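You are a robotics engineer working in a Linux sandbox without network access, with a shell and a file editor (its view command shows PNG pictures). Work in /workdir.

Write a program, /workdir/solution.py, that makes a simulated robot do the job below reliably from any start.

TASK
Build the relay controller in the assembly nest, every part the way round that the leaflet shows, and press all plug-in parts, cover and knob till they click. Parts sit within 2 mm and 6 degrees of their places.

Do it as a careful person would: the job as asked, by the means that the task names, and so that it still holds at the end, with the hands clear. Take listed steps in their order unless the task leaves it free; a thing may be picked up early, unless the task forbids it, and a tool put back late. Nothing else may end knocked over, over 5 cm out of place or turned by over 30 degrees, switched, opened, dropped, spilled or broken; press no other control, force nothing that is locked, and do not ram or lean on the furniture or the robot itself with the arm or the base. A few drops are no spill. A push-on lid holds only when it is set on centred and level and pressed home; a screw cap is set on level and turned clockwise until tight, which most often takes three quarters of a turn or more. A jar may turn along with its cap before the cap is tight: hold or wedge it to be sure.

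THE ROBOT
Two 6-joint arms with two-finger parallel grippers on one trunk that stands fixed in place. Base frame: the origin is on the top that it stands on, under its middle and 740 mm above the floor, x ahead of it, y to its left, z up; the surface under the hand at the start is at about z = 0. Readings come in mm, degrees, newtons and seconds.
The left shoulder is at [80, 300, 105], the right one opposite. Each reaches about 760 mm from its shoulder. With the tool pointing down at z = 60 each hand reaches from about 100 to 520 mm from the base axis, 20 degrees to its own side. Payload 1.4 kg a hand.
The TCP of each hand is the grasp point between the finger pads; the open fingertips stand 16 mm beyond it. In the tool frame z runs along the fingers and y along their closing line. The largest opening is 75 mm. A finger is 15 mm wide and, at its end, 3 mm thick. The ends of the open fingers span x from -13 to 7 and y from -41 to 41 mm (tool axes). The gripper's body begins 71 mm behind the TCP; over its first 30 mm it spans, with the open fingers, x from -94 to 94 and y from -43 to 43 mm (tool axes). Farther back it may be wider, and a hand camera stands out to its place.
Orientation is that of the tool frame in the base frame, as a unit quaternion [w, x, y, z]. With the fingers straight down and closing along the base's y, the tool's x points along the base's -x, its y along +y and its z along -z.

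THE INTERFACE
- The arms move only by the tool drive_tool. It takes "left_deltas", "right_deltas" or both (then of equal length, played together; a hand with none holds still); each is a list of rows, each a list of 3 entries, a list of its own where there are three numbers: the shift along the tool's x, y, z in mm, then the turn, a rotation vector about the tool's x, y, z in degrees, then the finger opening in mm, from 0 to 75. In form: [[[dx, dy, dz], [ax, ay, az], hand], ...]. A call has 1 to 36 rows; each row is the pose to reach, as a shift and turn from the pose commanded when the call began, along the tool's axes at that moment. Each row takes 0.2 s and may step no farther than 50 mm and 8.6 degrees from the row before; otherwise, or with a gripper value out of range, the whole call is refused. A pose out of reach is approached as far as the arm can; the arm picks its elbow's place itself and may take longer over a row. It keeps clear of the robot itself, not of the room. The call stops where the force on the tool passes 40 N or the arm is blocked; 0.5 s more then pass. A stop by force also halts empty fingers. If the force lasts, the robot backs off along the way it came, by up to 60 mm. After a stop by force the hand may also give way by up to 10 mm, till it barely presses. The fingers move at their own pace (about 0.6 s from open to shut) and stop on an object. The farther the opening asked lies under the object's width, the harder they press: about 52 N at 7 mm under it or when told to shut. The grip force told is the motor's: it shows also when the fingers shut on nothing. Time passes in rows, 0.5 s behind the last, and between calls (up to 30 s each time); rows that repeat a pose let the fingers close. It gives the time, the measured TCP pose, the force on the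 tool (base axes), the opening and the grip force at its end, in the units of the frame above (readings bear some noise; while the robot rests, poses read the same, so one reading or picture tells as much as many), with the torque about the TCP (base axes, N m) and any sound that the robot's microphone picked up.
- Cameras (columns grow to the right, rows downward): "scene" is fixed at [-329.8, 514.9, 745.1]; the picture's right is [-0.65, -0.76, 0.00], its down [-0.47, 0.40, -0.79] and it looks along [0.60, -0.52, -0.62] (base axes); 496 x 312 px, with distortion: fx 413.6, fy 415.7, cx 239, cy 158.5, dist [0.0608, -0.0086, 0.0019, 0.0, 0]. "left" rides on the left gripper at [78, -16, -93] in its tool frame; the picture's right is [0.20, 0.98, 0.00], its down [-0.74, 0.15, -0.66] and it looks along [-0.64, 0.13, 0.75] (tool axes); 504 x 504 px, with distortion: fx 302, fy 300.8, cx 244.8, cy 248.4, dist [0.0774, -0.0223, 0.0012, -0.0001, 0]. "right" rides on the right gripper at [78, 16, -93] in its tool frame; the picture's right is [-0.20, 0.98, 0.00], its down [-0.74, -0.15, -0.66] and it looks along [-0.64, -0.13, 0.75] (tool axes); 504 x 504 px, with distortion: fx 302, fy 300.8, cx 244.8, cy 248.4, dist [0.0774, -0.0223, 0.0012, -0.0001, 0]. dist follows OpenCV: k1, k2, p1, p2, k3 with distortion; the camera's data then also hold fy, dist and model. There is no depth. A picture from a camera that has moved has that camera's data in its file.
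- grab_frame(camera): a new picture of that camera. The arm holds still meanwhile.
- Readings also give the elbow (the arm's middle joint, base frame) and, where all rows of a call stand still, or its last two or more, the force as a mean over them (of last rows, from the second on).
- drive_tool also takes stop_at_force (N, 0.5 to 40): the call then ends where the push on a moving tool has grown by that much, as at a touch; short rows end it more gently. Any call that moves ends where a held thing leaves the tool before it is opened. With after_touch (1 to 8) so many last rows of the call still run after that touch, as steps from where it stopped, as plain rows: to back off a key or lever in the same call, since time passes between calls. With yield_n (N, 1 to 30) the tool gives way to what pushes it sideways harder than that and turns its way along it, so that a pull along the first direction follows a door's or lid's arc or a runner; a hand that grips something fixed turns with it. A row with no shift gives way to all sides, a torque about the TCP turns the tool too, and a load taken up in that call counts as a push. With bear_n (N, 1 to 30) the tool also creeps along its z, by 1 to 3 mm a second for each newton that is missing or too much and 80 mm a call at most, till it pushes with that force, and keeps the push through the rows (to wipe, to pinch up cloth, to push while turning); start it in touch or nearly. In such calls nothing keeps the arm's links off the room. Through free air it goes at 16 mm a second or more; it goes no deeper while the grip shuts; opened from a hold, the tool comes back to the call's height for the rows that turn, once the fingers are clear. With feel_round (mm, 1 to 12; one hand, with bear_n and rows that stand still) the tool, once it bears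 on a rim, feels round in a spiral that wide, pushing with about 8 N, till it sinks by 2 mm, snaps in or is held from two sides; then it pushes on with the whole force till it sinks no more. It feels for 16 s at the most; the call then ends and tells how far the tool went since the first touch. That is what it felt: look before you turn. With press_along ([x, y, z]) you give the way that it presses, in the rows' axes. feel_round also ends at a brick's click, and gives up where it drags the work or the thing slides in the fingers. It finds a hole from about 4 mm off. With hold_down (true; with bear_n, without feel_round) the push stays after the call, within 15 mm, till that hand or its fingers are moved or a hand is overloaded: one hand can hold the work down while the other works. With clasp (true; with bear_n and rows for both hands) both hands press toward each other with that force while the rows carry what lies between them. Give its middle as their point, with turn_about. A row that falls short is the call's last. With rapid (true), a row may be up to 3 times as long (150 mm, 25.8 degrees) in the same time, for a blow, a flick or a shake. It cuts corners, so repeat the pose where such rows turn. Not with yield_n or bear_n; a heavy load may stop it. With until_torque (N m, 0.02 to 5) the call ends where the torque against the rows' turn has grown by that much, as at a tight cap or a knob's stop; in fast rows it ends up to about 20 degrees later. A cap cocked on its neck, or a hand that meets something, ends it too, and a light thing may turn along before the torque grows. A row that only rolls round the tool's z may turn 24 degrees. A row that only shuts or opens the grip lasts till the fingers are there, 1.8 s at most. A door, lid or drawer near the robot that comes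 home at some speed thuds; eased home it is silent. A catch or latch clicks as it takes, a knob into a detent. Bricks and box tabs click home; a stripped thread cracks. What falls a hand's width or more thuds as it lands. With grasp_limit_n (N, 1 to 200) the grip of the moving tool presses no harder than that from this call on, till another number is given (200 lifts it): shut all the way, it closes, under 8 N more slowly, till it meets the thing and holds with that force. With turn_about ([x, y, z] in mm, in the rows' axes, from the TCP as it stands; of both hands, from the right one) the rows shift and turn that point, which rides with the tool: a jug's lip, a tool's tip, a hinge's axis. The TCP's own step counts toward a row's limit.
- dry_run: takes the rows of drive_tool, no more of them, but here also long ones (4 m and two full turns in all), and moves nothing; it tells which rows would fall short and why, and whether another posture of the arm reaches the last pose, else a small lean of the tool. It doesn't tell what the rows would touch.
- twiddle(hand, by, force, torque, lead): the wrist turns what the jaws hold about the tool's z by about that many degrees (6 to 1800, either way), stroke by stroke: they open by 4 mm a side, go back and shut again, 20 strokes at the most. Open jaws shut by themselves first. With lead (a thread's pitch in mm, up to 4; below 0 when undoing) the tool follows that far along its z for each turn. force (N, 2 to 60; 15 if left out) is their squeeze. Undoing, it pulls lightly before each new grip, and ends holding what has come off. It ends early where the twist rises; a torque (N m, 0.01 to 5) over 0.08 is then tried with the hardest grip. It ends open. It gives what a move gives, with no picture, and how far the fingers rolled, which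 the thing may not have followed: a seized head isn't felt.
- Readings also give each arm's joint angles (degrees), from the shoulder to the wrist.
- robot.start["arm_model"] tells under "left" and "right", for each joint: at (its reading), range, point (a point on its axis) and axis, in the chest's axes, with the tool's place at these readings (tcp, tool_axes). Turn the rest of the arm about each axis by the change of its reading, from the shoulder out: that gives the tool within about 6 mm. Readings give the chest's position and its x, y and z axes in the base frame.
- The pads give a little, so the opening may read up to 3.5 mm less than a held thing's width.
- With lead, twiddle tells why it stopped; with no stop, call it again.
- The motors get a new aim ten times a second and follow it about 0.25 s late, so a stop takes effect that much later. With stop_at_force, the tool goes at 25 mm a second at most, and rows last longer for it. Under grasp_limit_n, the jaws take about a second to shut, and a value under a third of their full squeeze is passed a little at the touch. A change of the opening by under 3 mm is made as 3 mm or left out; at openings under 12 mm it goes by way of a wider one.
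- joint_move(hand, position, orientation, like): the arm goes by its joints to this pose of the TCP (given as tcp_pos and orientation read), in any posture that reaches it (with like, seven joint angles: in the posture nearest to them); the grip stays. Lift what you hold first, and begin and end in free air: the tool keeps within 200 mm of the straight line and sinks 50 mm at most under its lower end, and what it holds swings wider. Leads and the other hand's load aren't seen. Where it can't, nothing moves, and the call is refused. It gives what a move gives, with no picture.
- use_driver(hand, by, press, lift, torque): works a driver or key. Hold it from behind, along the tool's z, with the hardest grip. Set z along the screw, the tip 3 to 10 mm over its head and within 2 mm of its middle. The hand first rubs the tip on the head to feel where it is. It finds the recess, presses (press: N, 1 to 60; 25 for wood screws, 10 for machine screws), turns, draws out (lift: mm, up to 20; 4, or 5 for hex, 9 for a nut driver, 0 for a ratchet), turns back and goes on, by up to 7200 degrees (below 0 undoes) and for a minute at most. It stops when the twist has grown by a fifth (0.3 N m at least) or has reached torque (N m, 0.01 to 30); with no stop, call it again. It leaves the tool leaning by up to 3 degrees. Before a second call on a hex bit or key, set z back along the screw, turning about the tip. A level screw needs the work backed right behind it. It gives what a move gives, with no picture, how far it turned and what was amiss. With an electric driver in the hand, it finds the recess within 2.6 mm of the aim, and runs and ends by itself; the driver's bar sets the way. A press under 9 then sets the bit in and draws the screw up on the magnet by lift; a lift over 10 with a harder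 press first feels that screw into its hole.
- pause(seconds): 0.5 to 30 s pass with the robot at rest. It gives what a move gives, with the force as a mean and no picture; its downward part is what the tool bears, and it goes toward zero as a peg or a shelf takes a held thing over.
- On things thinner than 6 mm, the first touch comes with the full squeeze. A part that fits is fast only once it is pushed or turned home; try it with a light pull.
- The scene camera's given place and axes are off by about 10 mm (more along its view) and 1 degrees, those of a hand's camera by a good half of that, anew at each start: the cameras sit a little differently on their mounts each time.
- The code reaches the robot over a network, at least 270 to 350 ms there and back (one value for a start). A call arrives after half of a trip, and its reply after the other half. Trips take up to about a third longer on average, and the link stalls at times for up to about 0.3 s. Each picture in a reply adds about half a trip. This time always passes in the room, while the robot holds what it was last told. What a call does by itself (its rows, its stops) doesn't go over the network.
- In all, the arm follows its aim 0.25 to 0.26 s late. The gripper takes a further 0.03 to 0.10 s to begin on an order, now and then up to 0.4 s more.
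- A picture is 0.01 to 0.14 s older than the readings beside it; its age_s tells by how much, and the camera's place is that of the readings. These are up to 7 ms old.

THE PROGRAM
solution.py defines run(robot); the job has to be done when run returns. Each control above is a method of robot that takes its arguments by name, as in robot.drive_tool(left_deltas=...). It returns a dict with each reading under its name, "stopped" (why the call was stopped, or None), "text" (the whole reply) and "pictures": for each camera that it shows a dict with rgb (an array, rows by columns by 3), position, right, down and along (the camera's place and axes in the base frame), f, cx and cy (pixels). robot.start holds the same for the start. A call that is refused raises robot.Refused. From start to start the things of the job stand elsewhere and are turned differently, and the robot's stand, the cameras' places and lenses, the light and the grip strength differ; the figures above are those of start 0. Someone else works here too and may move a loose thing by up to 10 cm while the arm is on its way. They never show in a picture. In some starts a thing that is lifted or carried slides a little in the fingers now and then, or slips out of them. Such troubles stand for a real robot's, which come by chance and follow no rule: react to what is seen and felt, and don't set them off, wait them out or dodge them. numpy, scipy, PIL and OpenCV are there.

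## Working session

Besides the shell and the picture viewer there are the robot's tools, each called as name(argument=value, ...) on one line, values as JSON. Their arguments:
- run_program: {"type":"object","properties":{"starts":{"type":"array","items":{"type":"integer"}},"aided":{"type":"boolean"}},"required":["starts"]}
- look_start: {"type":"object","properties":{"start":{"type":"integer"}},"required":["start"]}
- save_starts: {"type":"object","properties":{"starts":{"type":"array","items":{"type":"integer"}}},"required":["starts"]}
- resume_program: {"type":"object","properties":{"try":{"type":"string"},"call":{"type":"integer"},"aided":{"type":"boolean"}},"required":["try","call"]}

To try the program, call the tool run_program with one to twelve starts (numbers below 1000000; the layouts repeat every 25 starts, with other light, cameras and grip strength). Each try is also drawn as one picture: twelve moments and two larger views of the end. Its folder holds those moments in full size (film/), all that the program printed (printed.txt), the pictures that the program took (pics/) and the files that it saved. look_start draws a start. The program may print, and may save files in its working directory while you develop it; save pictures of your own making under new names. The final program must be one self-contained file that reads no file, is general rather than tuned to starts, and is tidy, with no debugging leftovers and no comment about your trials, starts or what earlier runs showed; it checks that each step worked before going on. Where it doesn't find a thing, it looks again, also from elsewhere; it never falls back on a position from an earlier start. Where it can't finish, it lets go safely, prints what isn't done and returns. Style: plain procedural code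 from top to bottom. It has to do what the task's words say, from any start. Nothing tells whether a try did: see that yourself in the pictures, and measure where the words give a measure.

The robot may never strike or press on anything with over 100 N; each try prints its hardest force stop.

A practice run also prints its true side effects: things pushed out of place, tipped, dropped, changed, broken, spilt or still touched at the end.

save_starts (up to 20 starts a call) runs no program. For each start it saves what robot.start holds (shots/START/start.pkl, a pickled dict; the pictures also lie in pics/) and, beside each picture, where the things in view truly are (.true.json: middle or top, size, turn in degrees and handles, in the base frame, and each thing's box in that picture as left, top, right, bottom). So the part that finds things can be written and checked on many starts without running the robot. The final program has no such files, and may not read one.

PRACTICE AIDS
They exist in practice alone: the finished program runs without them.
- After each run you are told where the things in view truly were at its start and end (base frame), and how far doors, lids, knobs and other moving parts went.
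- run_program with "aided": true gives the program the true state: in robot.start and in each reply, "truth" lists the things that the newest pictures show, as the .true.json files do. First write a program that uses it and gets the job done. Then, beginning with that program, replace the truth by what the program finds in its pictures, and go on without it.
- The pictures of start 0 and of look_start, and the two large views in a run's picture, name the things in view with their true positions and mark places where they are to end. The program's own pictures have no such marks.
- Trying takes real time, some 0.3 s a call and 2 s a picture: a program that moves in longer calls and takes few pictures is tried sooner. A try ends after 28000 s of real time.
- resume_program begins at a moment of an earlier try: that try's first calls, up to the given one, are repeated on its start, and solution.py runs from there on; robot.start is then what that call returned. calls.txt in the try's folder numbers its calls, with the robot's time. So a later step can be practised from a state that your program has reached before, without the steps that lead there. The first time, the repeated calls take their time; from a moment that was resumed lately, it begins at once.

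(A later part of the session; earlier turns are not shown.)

```bash
cd /workdir; wc -l src/*.py; ls runs | tail -20; ls exp dev
```

```text
   91 src/10_geometry.py
  170 src/20_arms.py
  188 src/30_shapes.py
   76 src/35_bulk.py
  384 src/40_vision.py
   82 src/50_calibration.py
  174 src/60_motion.py
  277 src/70_finding.py
  145 src/80_planning.py
  120 src/85_handling.py
  179 src/90_job.py
 1886 total
012_start0
012_start12
012_start8
012_start9
013_start1
013_start11
013_start4
013_start6
014_start1
015_start1
016_start1
016_start11
016_start15
016_start20
016_start22
016_start6
017_start1
017_start11
017_start15
017_start20
dev:
Wb.pkl
__pycache__
big.pkl
board.pkl
board2.pkl
brief.sh
cal.py
cmds.py
colours.npy
dbg.py
ed.py
finger.pkl
finger2.pkl
h.py
kin.py
lay.py
lib.py
logger.py
m_big.py
m_board.py
m_board2.py
m_finger.py
m_nest.py
m_small.py
mont.py
nest.pkl
nest2.pkl
obs9.pkl
obsall.pkl
sc11.pkl
small.pkl
small2.pkl
st11.pkl
t_cal.py
t_sur.py
vis0.py
zoom.py

exp:
feel.py
fine.py
first.py
full.py
looks.py
survey.py
```

```bash
cd /workdir; cat src/10_geometry.py src/20_arms.py src/30_shapes.py src/35_bulk.py
```

```text
"""Builds the relay controller in the assembly nest.

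Lengths are in mm and angles in radians unless degrees are named. A pose is a 4 x 4 matrix.
The world frame is the robot's base frame, levelled so that the mat lies at z = 0.
"""
import itertools

import cv2
import numpy as np
from scipy.spatial import ConvexHull
from scipy.spatial.transform import Rotation


# ---------------------------------------------------------------- poses

def pose(rotation=None, place=(0, 0, 0)):
    T = np.eye(4)
    if rotation is not None:
        T[:3, :3] = rotation
    T[:3, 3] = place
    return T


def shift(x=0, y=0, z=0):
    return pose(None, (x, y, z))


def twist(step):
    """The pose of a shift (first three numbers) and a rotation vector (last three)."""
    return pose(Rotation.from_rotvec(step[3:]).as_matrix(), step[:3])


def untwist(T):
    return np.concatenate([T[:3, 3], Rotation.from_matrix(T[:3, :3]).as_rotvec()])


def hinge(axis, angle, place=(0, 0, 0)):
    """A turn about coordinate axis 0, 1 or 2."""
    T = pose(None, place)
    i, j = (axis + 1) % 3, (axis + 2) % 3
    T[i, i] = T[j, j] = np.cos(angle)
    T[j, i] = np.sin(angle)
    T[i, j] = -T[j, i]
    return T


def pitched(degrees):
    return hinge(1, np.radians(degrees))


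def yawed(degrees):
    return hinge(2, np.radians(degrees))


def inverse(T):
    return pose(T[:3, :3].T, -T[:3, :3].T @ T[:3, 3])


def adjoint(T):
    """The matrix that turns a small twist in the frame T into the same twist in T's parent frame."""
    matrix = np.kron(np.eye(2), T[:3, :3])
    matrix[:3, 3:] = np.cross(T[:3, 3], T[:3, :3].T).T
    return matrix


def variances(spread):
    """Three spreads in mm and three in degrees, squared."""
    return np.concatenate([spread[:3], np.radians(spread[3:])]) ** 2.0


def moved(T, points):
    return points @ T[:3, :3].T + T[:3, 3]


def raised(T, height):
    return shift(z=height) @ T


def apart(A, B):
    """Distance in mm and angle in degrees between two poses."""
    step = untwist(inverse(A) @ B)
    return np.linalg.norm(step[:3]), np.degrees(np.linalg.norm(step[3:]))


def unit(vectors):
    return vectors / np.maximum(np.linalg.norm(vectors, axis=-1, keepdims=True), 1e-9)


def nearest_rotation(matrix):
    u, _, vt = np.linalg.svd(matrix)
    return u @ vt
# ---------------------------------------------------------------- the arms

SIDE = {"left": 1, "right": -1}
OTHER = {"left": "right", "right": "left"}
LOWEST = np.radians([-148, -88, 2, -88, 2, -118])
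HIGHEST = np.radians([173, 118, 175, 88, 178, 118])
JOINT_AXES = [2, 1, 1, 1, 0, 2]
SHOULDER, UPPER_ARM, FOREARM, WRIST, HAND = 20, 264, (-60, 0, 245), 74, (44, 0, 166.3)
LINK_MASSES = [(1, (0, 0, 132), 1.4), (2, (-30, 0, 122), 1.0), (3, (0, 0, 37), 0.45),
               (5, (0, 0, 16), 0.4), (5, (9, 0, 86), 0.8)]
MOUNT = {hand: pose(nearest_rotation(np.array([[0.2027 * s, -0.7387, -0.6428], [0.9792, 0.1529 * s, 0.1330 * s],
                                               [0, -0.6564, 0.7544]])), (77.5, -16 * s, -92.8))
         for hand, s in SIDE.items()}
SAG = np.radians([0, 0.035, 0.1, 0.33, 0.66, 0.07])

# What is learnt about each arm: its stand's pose, joint offsets, sag per N m and the camera's seat.
STAND, OFFSETS, GIVE, SEAT = slice(0, 6), slice(6, 12), slice(12, 18), slice(18, 24)

# Everything that the program knows at the moment; filled in by begin().
NOW = {}


def joint_signs(hand):
    return np.array([-SIDE[hand], 1, 1, 1, -SIDE[hand], -SIDE[hand]])


def chain(hand, q):
    """The frames of the six joints and of the tool, for an arm that is exactly as read."""
    angles = joint_signs(hand) * (q - [0, 0, 0, 0, np.pi / 2, 0])
    places = [(60, 300 * SIDE[hand], 105), (SHOULDER, 0, 0), (0, 0, UPPER_ARM), FOREARM, (0, 0, WRIST), (0, 0, 0)]
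    frames = [np.eye(4)]
    for axis, angle, place in zip(JOINT_AXES, angles, places):
        frames.append(frames[-1] @ hinge(axis, angle, place))
    return np.array(frames[1:] + [frames[-1] @ shift(*HAND)])


def unchain(hand, T, slack=0.0):
    """The joint angles of chain() for a tool pose, or None if it is too far off."""
    wrist = T[:3, 3] - T[:3, :3] @ HAND - (60, 300 * SIDE[hand], 105)
    heading = np.arctan2(wrist[1], wrist[0])
    R = hinge(2, -heading)[:3, :3] @ T[:3, :3]
    pitch = np.arctan2(R[0, 2], R[2, 2])
    out = np.hypot(wrist[0], wrist[1]) - SHOULDER - WRIST * np.sin(pitch)
    up = wrist[2] - WRIST * np.cos(pitch)
    forearm = np.hypot(FOREARM[0], FOREARM[2])
    cosine = (out ** 2 + up ** 2 - UPPER_ARM ** 2 - forearm ** 2) / (2 * UPPER_ARM * forearm)
    if abs(cosine) > 1 + slack:
        return None
    bend = np.arccos(np.clip(cosine, -1, 1))
    lean = np.arctan2(out, up) - np.arctan2(forearm * np.sin(bend), UPPER_ARM + forearm * np.cos(bend))
    elbow = bend - np.arctan2(FOREARM[0], FOREARM[2])
    nod = (pitch - lean - elbow + np.pi) % (2 * np.pi) - np.pi
    angles = [heading, lean, elbow, nod, np.arcsin(np.clip(-R[1, 2], -1, 1)), np.arctan2(R[1, 0], R[1, 1])]
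    return joint_signs(hand) * angles + [0, 0, 0, 0, np.pi / 2, 0]


def joint_axes(hand, frames):
    return frames[np.arange(6), :3, JOINT_AXES] * joint_signs(hand)[:, None]


def gravity_torques(hand, q):
    """N m on each joint from the arm's own weight."""
    frames = chain(hand, q)
    axes = joint_axes(hand, frames)
    torques = np.zeros(6)
    for link, centre, mass in LINK_MASSES:
        lever = (frames[link, :3, :3] @ centre + frames[link, :3, 3] - frames[:6, :3, 3])[:link + 1]
        torques[:link + 1] += 0.00981 * mass * (axes[:link + 1, 1] * lever[:, 0] - axes[:link + 1, 0] * lever[:, 1])
    return torques


def reading_error(hand, q):
    learnt = NOW["learnt"][hand]
    return learnt[OFFSETS] + learnt[GIVE] * gravity_torques(hand, q)


def true_chain(hand, q):
    """Where the joints and the tool are in the world when the joints read q."""
    return twist(NOW["learnt"][hand][STAND]) @ chain(hand, q + reading_error(hand, q))


def tool_pose(hand, q=None):
    return true_chain(hand, NOW["joints"][hand] if q is None else q)[-1]


def camera_seat(hand):
    return MOUNT[hand] @ twist(NOW["learnt"][hand][SEAT])


def spare(q):
    """Degrees left to the nearest joint limit, or to the stretched elbow."""
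    return np.degrees(min((q - LOWEST).min(), (HIGHEST - q).min(), q[2] - np.radians(18)))


def joints_for(hand, T, margin=2.0):
    """The joint readings at which the tool truly has pose T, or None if that is out of reach."""
    true = unchain(hand, inverse(twist(NOW["learnt"][hand][STAND])) @ T)
    if true is None or spare(true) < margin - 8:
        return None
    q = true - reading_error(hand, true - reading_error(hand, true))
    return q if spare(q) >= margin else None


def read_pose(reply, hand):
    w, x, y, z = reply[hand + "_orientation"]
    return pose(Rotation.from_quat([x, y, z, w]).as_matrix(), reply[hand + "_tcp_pos"])


def note(reply):
    NOW["reply"] = reply
    NOW["clicks"] += any(sound in str(reply.get("heard")) for sound in ("snap", "click"))
    say("      heard", reply["heard"]) if "heard" in reply else None
    for hand in SIDE:
        NOW["joints"][hand] = unchain(hand, read_pose(reply, hand), slack=1)
        NOW["gap"][hand] = reply[hand + "_finger_gap"]
    return reply


def in_between(hand, path):
    """The joint path cut up into steps that drive_tool takes as rows, slower near both ends."""
    fine = [a + (b - a) * f for a, b in zip(path, path[1:]) for f in np.arange(1, 41) / 40]
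    fine = np.array([path[0]] + fine)
    tools = [chain(hand, q)[-1] for q in fine]
    lengths = [max(mm / 44, degrees / 7.8, 1e-6) for mm, degrees in map(apart, tools, tools[1:])]
    way = np.concatenate([[0], np.cumsum(lengths)])
    steps = np.minimum(1.0, np.minimum(np.arange(1, 999) * 0.4, 1))
    count = next(n for n in range(1, 999) if np.minimum(steps[:n], steps[:n][::-1]).sum() >= way[-1])
    marks = np.cumsum(np.minimum(steps[:count], steps[:count][::-1]))
    return list(np.stack([np.interp(marks / marks[-1] * way[-1], way, joint) for joint in fine.T], 1))


def send(rows, opening=None, **options):
    """Commands rows of joint angles for one or both hands; tells why the motion was cut short, if it was."""
    count = max(map(len, rows.values()))
    for first in range(0, count, 36):
        arguments, ends = {}, {}
        for hand, path in rows.items():
            if opening is not None:
                NOW["opening"][hand] = opening
            back = inverse(chain(hand, NOW["command"][hand])[-1])
            part = [path[min(i, len(path) - 1)] for i in range(first, min(first + 36, count))]
            steps = [untwist(back @ chain(hand, q)[-1]) for q in part]
            arguments[hand + "_deltas"] = [[s[:3].tolist(), np.degrees(s[3:]).tolist(), float(NOW["opening"][hand])]
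                                           for s in steps]
            ends[hand] = part[-1]
        reply = note(NOW["robot"].drive_tool(**arguments, **options))
        if reply["stopped"]:
            say("      stopped:", reply["stopped"], reply.get("the %s tool went since the first touch" % hand))
            NOW["command"].update({hand: NOW["joints"][hand] for hand in rows})
            return reply["stopped"]
        NOW["command"].update(ends)
    return None


def restate(hand):
    """Commands the pose that the hand is read at, so that the robot and the program agree on the command."""
    reply = NOW["reply"]
    NOW["command"][hand] = NOW["joints"][hand]
    note(NOW["robot"].joint_move(hand=hand, position=reply[hand + "_tcp_pos"], orientation=reply[hand + "_orientation"],
                                 like=reply[hand + "_joint angles"]))


def begin(robot):
    NOW.clear()
    NOW.update(robot=robot, joints={}, gap={}, opening={}, things={}, held={}, sightings=[], misses=[], clicks=0, doubt=0,
               chance=np.random.default_rng(0), balance={hand: np.ones(3) for hand in SIDE},
               learnt={hand: np.concatenate([np.zeros(12), SAG, np.zeros(6)]) for hand in SIDE})
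    note(robot.start)
    NOW["command"] = dict(NOW["joints"])
    NOW["opening"] = {hand: min(75, round(NOW["gap"][hand])) for hand in SIDE}
# ---------------------------------------------------------------- shapes
# A shape is a set of coloured convex solids with its origin in the middle of its underside.
# Parts share the nest's axes: x along it, away from the yellow mark, and y away from its label.

COLOURS = {"mat": (135, 180, 172), "pale": (205, 205, 205), "dark": (45, 48, 55), "yellow": (230, 198, 55),
           "orange": (205, 120, 42), "red": (200, 55, 50), "teal": (45, 164, 170), "green": (65, 170, 104),
           "pcb": (40, 105, 85), "blue": (25, 70, 130), "pink": (240, 178, 196),
           "hole": (5, 5, 5), "steel": (180, 185, 188), "digits": (60, 58, 62), "grey": (70, 78, 88)}
PAINTS = list(COLOURS)
PALETTE = np.array(list(COLOURS.values()), float)


def box(x, y, z):
    """Corners of a box; each extent is a pair, or one number for as much to both sides of zero."""
    return list(itertools.product(*[(-e, e) if np.isscalar(e) else e for e in (x, y, z)]))


def span(middle, half):
    return middle - half, middle + half


def drum(x, y, radius, z, sides=20):
    angles = np.arange(sides) * 2 * np.pi / sides
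    return [(x + radius * np.cos(a), y + radius * np.sin(a), height) for a in angles for height in z]


def patch(x, y, z):
    return box(x, y, (z - 0.1, z + 0.05))


def pin(half, y, top, tip=(1, 0.4, 1.5)):
    return box(half, y, (tip[2], top + 0.1)) + box(half - tip[0], (y[0] + tip[1], y[1] - tip[1]), (0, 0))


def ring(x, half_x, half_y, profile):
    """Four bars round a rectangle; the profile gives (distance in from the outside, height)."""
    return [bar for s in (-1, 1) for bar in (
        [(x + s * (half_x - d), y, z) for y in (-half_y, half_y) for d, z in profile],
        [(x + u, s * (half_y - d), z) for u in (-half_x, half_x) for d, z in profile])]


def nest_solids():
    stop = [(0, 8), (7.4, 8), (7.4, 15.3), (2.45, 15.3), (0, 12.8)]
    solids = [(box(124.7, 44.8, (7.9, 8)), "pale"), (patch((-123, -113), 8, 8), "yellow")]
    solids += [([(sx * x, sy * (28.6 + d), z) for x in (62, 110) for d, z in stop], "dark")
               for sx in (-1, 1) for sy in (-1, 1)]
    return solids + [([(sx * (102.6 + d), y, z) for y in ys for d, z in stop], "dark")
                     for sx, ys in ((1, (-28.6, 28.6)), (-1, (10, 28.6)), (-1, (-28.6, -10)))]


def base_solids():
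    bars = [box(102, 28, (0, 2))] + ring(0, 102, 28, [(0, 0), (5, 0), (5, 8), (0, 8)])
    bars += ring(0, 99.1, 25.1, [(0, 8), (0, 11.75), (2.1, 13.3), (2.1, 8)])
    bars += [box(span(x, 4), 23.1, (1, 6)) for x in (-74, -25, 25, 74)]
    bars += [drum(x, -16, 2, (1, 9.6), 8) + [(x, -16, 12)] for x in (-74, 74)]
    return [(bar, "grey") for bar in bars] + [(box((-110.7, -102), 7.7, (0.3, 5.4)), "yellow")]


def board_solids():
    solids = [(box(96, 22, (1.5, 1.6)), "blue"), (box(span(-88, 6), 16, (1.6, 18)), "green"),
              (box(span(88, 6), 12.5, (1.6, 18)), "orange"), (box(span(14.4, 10.8), 13.7, (1.6, 26.3)), "dark")]
    solids += [(box(span(x, 3.5), 15, (1.6, 22)), "dark") for x in (34, 62)]
    rim = [(0, 8), (2.2, 8), (2.2, 9.1), (0.3, 11.3), (0, 11.3)]
    for x, half_x, half_y, slot, ys in [(x, 9.1, 17.2, 4, (-10, 3, 10)) for x in RELAY_XS] + [(FUSE_X, 7.3, 18.8, 3, (-10, 10))]:
        solids += [(bar, "dark") for bar in [box(span(x, half_x), half_y, (1.6, 8))] + ring(x, half_x, half_y, rim)]
        solids += [(patch(span(x, slot), span(y, 1.2), 8), "hole") for y in ys]
    return solids


def cover_solids():
    solids = [(box(102, 28, (0, 13.75)), "pale"), (box(73, 28, (0, 38.3)), "pale"), (patch((-66, 22), 22, 38.3), "blue"),
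              (patch((30.3, 66.2), (0.6, 20.6), 38.3), "dark"), (drum(48, -12, 5.3, (38.2, 38.35), 16), "dark")]
    solids += [(patch(x, 17.3, 13.75), "dark") for x in ((80.6, 95.2), (-95.2, -80.6))]
    return solids + [(box(span(-62.8 + 6 * k, 1), 28.05, (16.8, 29.7)), "dark") for k in range(9)]


def relay_solids(paint):
    return ([(box(6.25, 14.5, (6, 30)), paint), (patch(6.2, (-13.7, -8.5), 30), "pale")]
            + [(pin(3.5, span(y, 0.75), 6), "steel") for y in (-10, 3, 10)])


def fuse_solids():
    return [(box(4.7, 16, (5.7, 27)), "red")] + [(pin(3, span(y, 0.5), 5.7), "steel") for y in (-10, 10)]


def plug_solids(paint, half, prongs, poles):
    solids = [(box(6.4, half, (8.2, 27)), paint)] + [(pin(3, y, 8.2, (0.6, 0.6, 1.2)), paint) for y in prongs]
    for y in (np.arange(poles) - (poles - 1) / 2) * 7.6:
        solids += [(box((6.3, 6.45), span(y, 2.5), (15.4, 20)), "hole"), (drum(0, y, 2.6, (26.9, 27.1), 10), "steel")]
    return solids


def display_solids():
    return [(box(20, 22, (8, 9.6)), "pcb"), (box(15.8, (3, 18.8), (9.6, 20.3)), "steel"), (patch(15.6, (3.2, 18.6), 20.3), "digits"),
            (box(6, (-18, -6), (9.6, 15.2)), "steel"), (drum(0, -12, 2.8, (15.2, 35), 12), "steel"),
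            (box(span(-14, 0.5), 12, (0, 8)), "dark"), (box(span(14, 0.5), 12, (0, 8)), "dark")]


def finger_solids(gap):
    sections = [[(x, gap / 2 + y, z) for x in (back, 6.7 - 0.5 * (z == 16)) for y in (inner, outer)]
                for z, back, inner, outer in FINGER]
    return [([(x, s * y, z) for x, y, z in a + b], "dark") for a, b in zip(sections, sections[1:]) for s in (-1, 1)]


def hull(points):
    """The planes and the edges of the convex solid round some points."""
    shell = ConvexHull(points)
    planes, face = np.unique(np.round(shell.equations, 5) + 0.0, axis=0, return_inverse=True)
    edges = {tuple(sorted(np.delete(corners, k))) for i, corners in enumerate(shell.simplices) for k in range(3)
             if face[i] != face[shell.neighbors[i, k]]}
    return planes, shell.points[np.array(sorted(edges))]


def make_bulk(clouds, step=12.0, padding=0.0):
    """Tables for keeping some convex clouds of points clear of others, by padding at least."""
    clouds = [np.array(cloud, float) for cloud in clouds]
    corners, skin = np.vstack(clouds), []
    for shell in map(ConvexHull, clouds):
        for triangle in shell.points[shell.simplices]:
            count = int(np.ptp(triangle, axis=0).max() / step * 1.5) + 1
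            i, j = np.tril_indices(count + 1)
            skin.append(np.column_stack([count - i, i - j, j]) / count @ triangle)
    skin = np.vstack(skin)
    skin = np.vstack([corners, skin[np.unique(np.round(skin / step), axis=0, return_index=True)[1]]])
    middle = (corners.min(0) + corners.max(0)) / 2
    return dict(clouds=clouds, planes=np.array([np.resize(hull(cloud)[0], (12, 4)) for cloud in clouds]) - (0, 0, 0, padding),
                skin=np.vstack([skin.T, np.ones(len(skin))]), middle=np.append(middle, 1), padding=padding,
                radius=np.linalg.norm(corners - middle, axis=1).max() + padding)


def make_shape(solids, step, body=None, bulk=None):
    """Tables for drawing a shape, for finding it in pictures and for keeping clear of it.

    body is the box that its outline follows; bulk are simpler solids to keep clear of.
    """
    corners = np.vstack([points for points, _ in solids])
    body = corners if body is None else np.array(body, float)
    low, high = body.min(0), body.max(0)
    hulls = [hull(np.array(points, float)) for points, _ in solids]
    shape = dict(planes=np.array([np.vstack([planes] + [(0, 0, 0, -1)] * (24 - len(planes))) for planes, _ in hulls]),
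                 paint=np.array([PAINTS.index(paint) for _, paint in solids]), middle=(low + high) / 2, half=(high - low) / 2,
                 corners=np.array(box(*zip(corners.min(0), corners.max(0)))), radius=np.linalg.norm(high - low) / 2)
    shape["bulk"] = make_bulk([shape["corners"]] if bulk is None else bulk, 12 * step)
    dots = []
    for a, b in np.vstack([edges for _, edges in hulls]):
        length = np.linalg.norm(b - a)
        count = max(1, int(length / step))
        along = (np.arange(count)[:, None] + 0.5) / count
        dots.append(np.hstack([a + (b - a) * along, np.tile((b - a) / length, (count, 1)), np.minimum(along, 1 - along) * length]))
    shape["dots"] = np.vstack(dots)
    return shape


# Finger sections in the tool frame: z, x of the sloping back, and y of the inner and outer face.
FINGER = [(16, -4.4, 0.1, 2.4), (14, -6, 0, 3.1), (0, -18.6, 0.1, 5.5), (-11.5, -28.9, 0.8, 7.6),
          (-30, -45.6, 1.9, 15.4), (-50, -68, 3.1, 23.8), (-62, -94, 4.5, 25)]
RELAY_XS, FUSE_X = (-59, -41, -23), -6.5
LEAFLET = [(x, y, z) for x in (-210, 210) for y, z in ((-96.5, 0), (38, 265), (40, 264), (-94.5, 0))]

SHAPES = {
    "nest": make_shape(nest_solids(), 1.2, box(124.7, 44.8, (0, 8)), [box(124.7, 44.8, (0, 8))] + [s for s, _ in nest_solids()[2:]]),
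    "base": make_shape(base_solids(), 1.2, box(102, 28, (0, 10))),
    "board": make_shape(board_solids(), 0.8, box(96, 22, (0, 10)), [box(96, 22, (0, 1.6))] + [s for s, _ in board_solids()[1:6]]
                        + [box((-68, 1), 18.8, (0, 11.3))]),
    "cover": make_shape(cover_solids(), 1.0, None, [s for s, _ in cover_solids()[:2]]),
    "yellow relay": make_shape(relay_solids("yellow"), 0.5, box(6.25, 14.5, (6, 30))),
    "teal relay": make_shape(relay_solids("teal"), 0.5, box(6.25, 14.5, (6, 30))),
    "fuse": make_shape(fuse_solids(), 0.5, box(4.7, 16, (5.7, 27))),
    "orange plug": make_shape(plug_solids("orange", 12, [(-10, -3.7), (-0.6, 9.8)], 3), 0.5),
    "green plug": make_shape(plug_solids("green", 15.5, [(-13.3, -6.9), (-3.9, 13.4)], 4), 0.5),
    "display": make_shape(display_solids(), 0.5, box(20, 22, (8, 12)), [box(20, 22, (0, 9.6)), box(15.8, (3, 18.8), (9, 20.3)),
                                                                        box(3, span(-12, 3), (9, 35))]),
    "knob": make_shape([(drum(0, 0, 9.75, (0, 15.7)), "dark"), (drum(0, 0, 7.75, (15.6, 15.8)), "pale")], 0.5),
    "tray": make_shape([(box(88, 56, (0, 14)), "pale"), (patch(85, 53, 14), "pink")], 2.0),
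    "bin": make_shape([(box(75, 55, (0, 60)), "dark")], 2.0),
    "leaflet": make_shape([(LEAFLET, "pale")], 3.0, None, [LEAFLET + box(210, (0, 96.5), (0, 0))]),
}
PALM = make_shape([(box((-94, 7), 41, (-84, -64)), "dark"), (drum(-44, 0, 31, (-170, -84), 10), "dark")], 20)
FINGER_SHAPES = {}


def finger_shape(gap):
    gap = -1.4 if gap < 0.5 else round(gap * 4) / 4
    if gap not in FINGER_SHAPES:
        shape = make_shape(finger_solids(gap), 0.7, None, [box(1, 1, 1)])
        shape["dots"] = shape["dots"][(shape["dots"][:, 2] > -46) & (shape["dots"][:, 0] > -42)]
        FINGER_SHAPES[gap] = shape
    return FINGER_SHAPES[gap]
# ---------------------------------------------------------------- keeping clear
# What moves is a list of (bulk, pose). What it must keep clear of is a table of planes, 12 for each convex solid.

LINKS = [(frame, make_bulk([cloud], 45, 8)) for frame, cloud in [
    (0, box(40, 40, (-90, 35))), (1, box(33, 40, (-33, 297))), (2, box(33, 38, 33) + box((-90, -30), 33, (30, 70))),
    (2, box((-90, -30), 36, (30, 275))), (3, box((-98, 35), 33, (20, 105))), (4, box(32, 32, (-30, 60)))]]
FIXTURES = make_bulk([box((14, 86), span(300 * side, 100), (0, 22)) for side in (-1, 1)]
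                     + [drum(0, 0, 54, (0, 75), 10), drum(0, 0, 34, (0, 900), 8)], 200, 3)
PILLARS = {hand: make_bulk([drum(60, 300 * side, 60, (0, 420), 10)], 200) for hand, side in SIDE.items()}
FLOOR = make_bulk([box(2000, 2000, (-100, 0))], 4000)
WALL = make_bulk([box(2000, (100, 200), 2000)], 4000)
MARK = make_bulk([box((-125, -111), 10, (7, 9))])
RAIL = make_bulk([box((-94, 7), 43, (-84, -64)), box((-80, 2), 43, (-102, -84))], 18, 3)
MOTOR = make_bulk([drum(-44, 0, 31, (-170, -100), 10)], 25, 4)
LENS = make_bulk([box(12, 12, (-28, 2))], 10, 3)
STALK = make_bulk([box((-16, 78), 6, (-122, -104))], 15, 3)


def finger_bulks(side):
    sections = [[(x, side * y, z) for x in (back, 6.7) for y in (inner, outer)] for z, back, inner, outer in FINGER + [(-74, -94, 4.5, 25)]]
    clouds = [a + b for a, b in zip(sections, sections[1:])]
    return make_bulk(clouds[:3], 4), make_bulk([clouds[3], clouds[4], clouds[5] + clouds[6]], 12, 1)


FINGERS = [(bulk, side) for side in (-1, 1) for bulk in finger_bulks(side)]


def link_bulks(frames):
    return [(bulk, frames[frame]) for frame, bulk in LINKS]


def gripper_bulks(hand, T, gap):
    """The four pieces of the fingers, then the rest of a gripper whose tool is at T."""
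    return ([(bulk, T @ shift(y=side * gap / 2)) for bulk, side in FINGERS]
            + [(RAIL, T), (MOTOR, T), (LENS, T @ camera_seat(hand)), (STALK, T @ shift(y=-10 * SIDE[hand]))])


def held_bulks(hand, T):
    thing = NOW["held"].get(hand)
    return [(SHAPES[thing["kind"]]["bulk"], T @ thing["grip"])] if thing else []


def arm_bulks(hand, q):
    frames = true_chain(hand, q)
    return gripper_bulks(hand, frames[-1], NOW["gap"][hand]) + held_bulks(hand, frames[-1]) + link_bulks(frames)


def table_of(placed):
    return np.vstack([bulk["planes"] @ inverse(T) for bulk, T in placed])


def surroundings(skip=(), floor=0):
    """The table of the mat, the robot's fixed parts, the wall behind the leaflet and all things at rest but those to skip."""
    things = [t for t in NOW["things"].values() if not any(t is other for other in [*skip, *NOW["held"].values()])]
    return table_of([(FLOOR, shift(z=floor)), (FIXTURES, np.eye(4))] + [(SHAPES[t["kind"]]["bulk"], t["pose"]) for t in things]
                    + [(WALL, t["pose"]) for t in things if t["kind"] == "leaflet"])


def leeways(movers, table, most=30.0):
    """For each solid of a table, about how near the movers come to it, up to most."""
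    gaps = np.full(len(table), float(most))
    for bulk, T in movers:
        near = np.flatnonzero((table @ (T @ bulk["middle"])).max(1) < bulk["radius"] + most)
        if len(near):
            gaps[near] = np.minimum(gaps[near], (table[near] @ T @ bulk["skin"]).max(1).min(1) - bulk["padding"])
    return gaps


def leeway(movers, table, most=30.0):
    return leeways(movers, table, most).min()


def arm_leeways(hand, q, table, most=30.0):
    """leeways() of a whole arm, with those of its hand from its own shoulder and upper arm at the end."""
    movers = arm_bulks(hand, q)
    return np.append(leeways(movers[:-6] + movers[-4:], table, most), leeways(movers[:-6], table_of(movers[-6:-4]), most))
```

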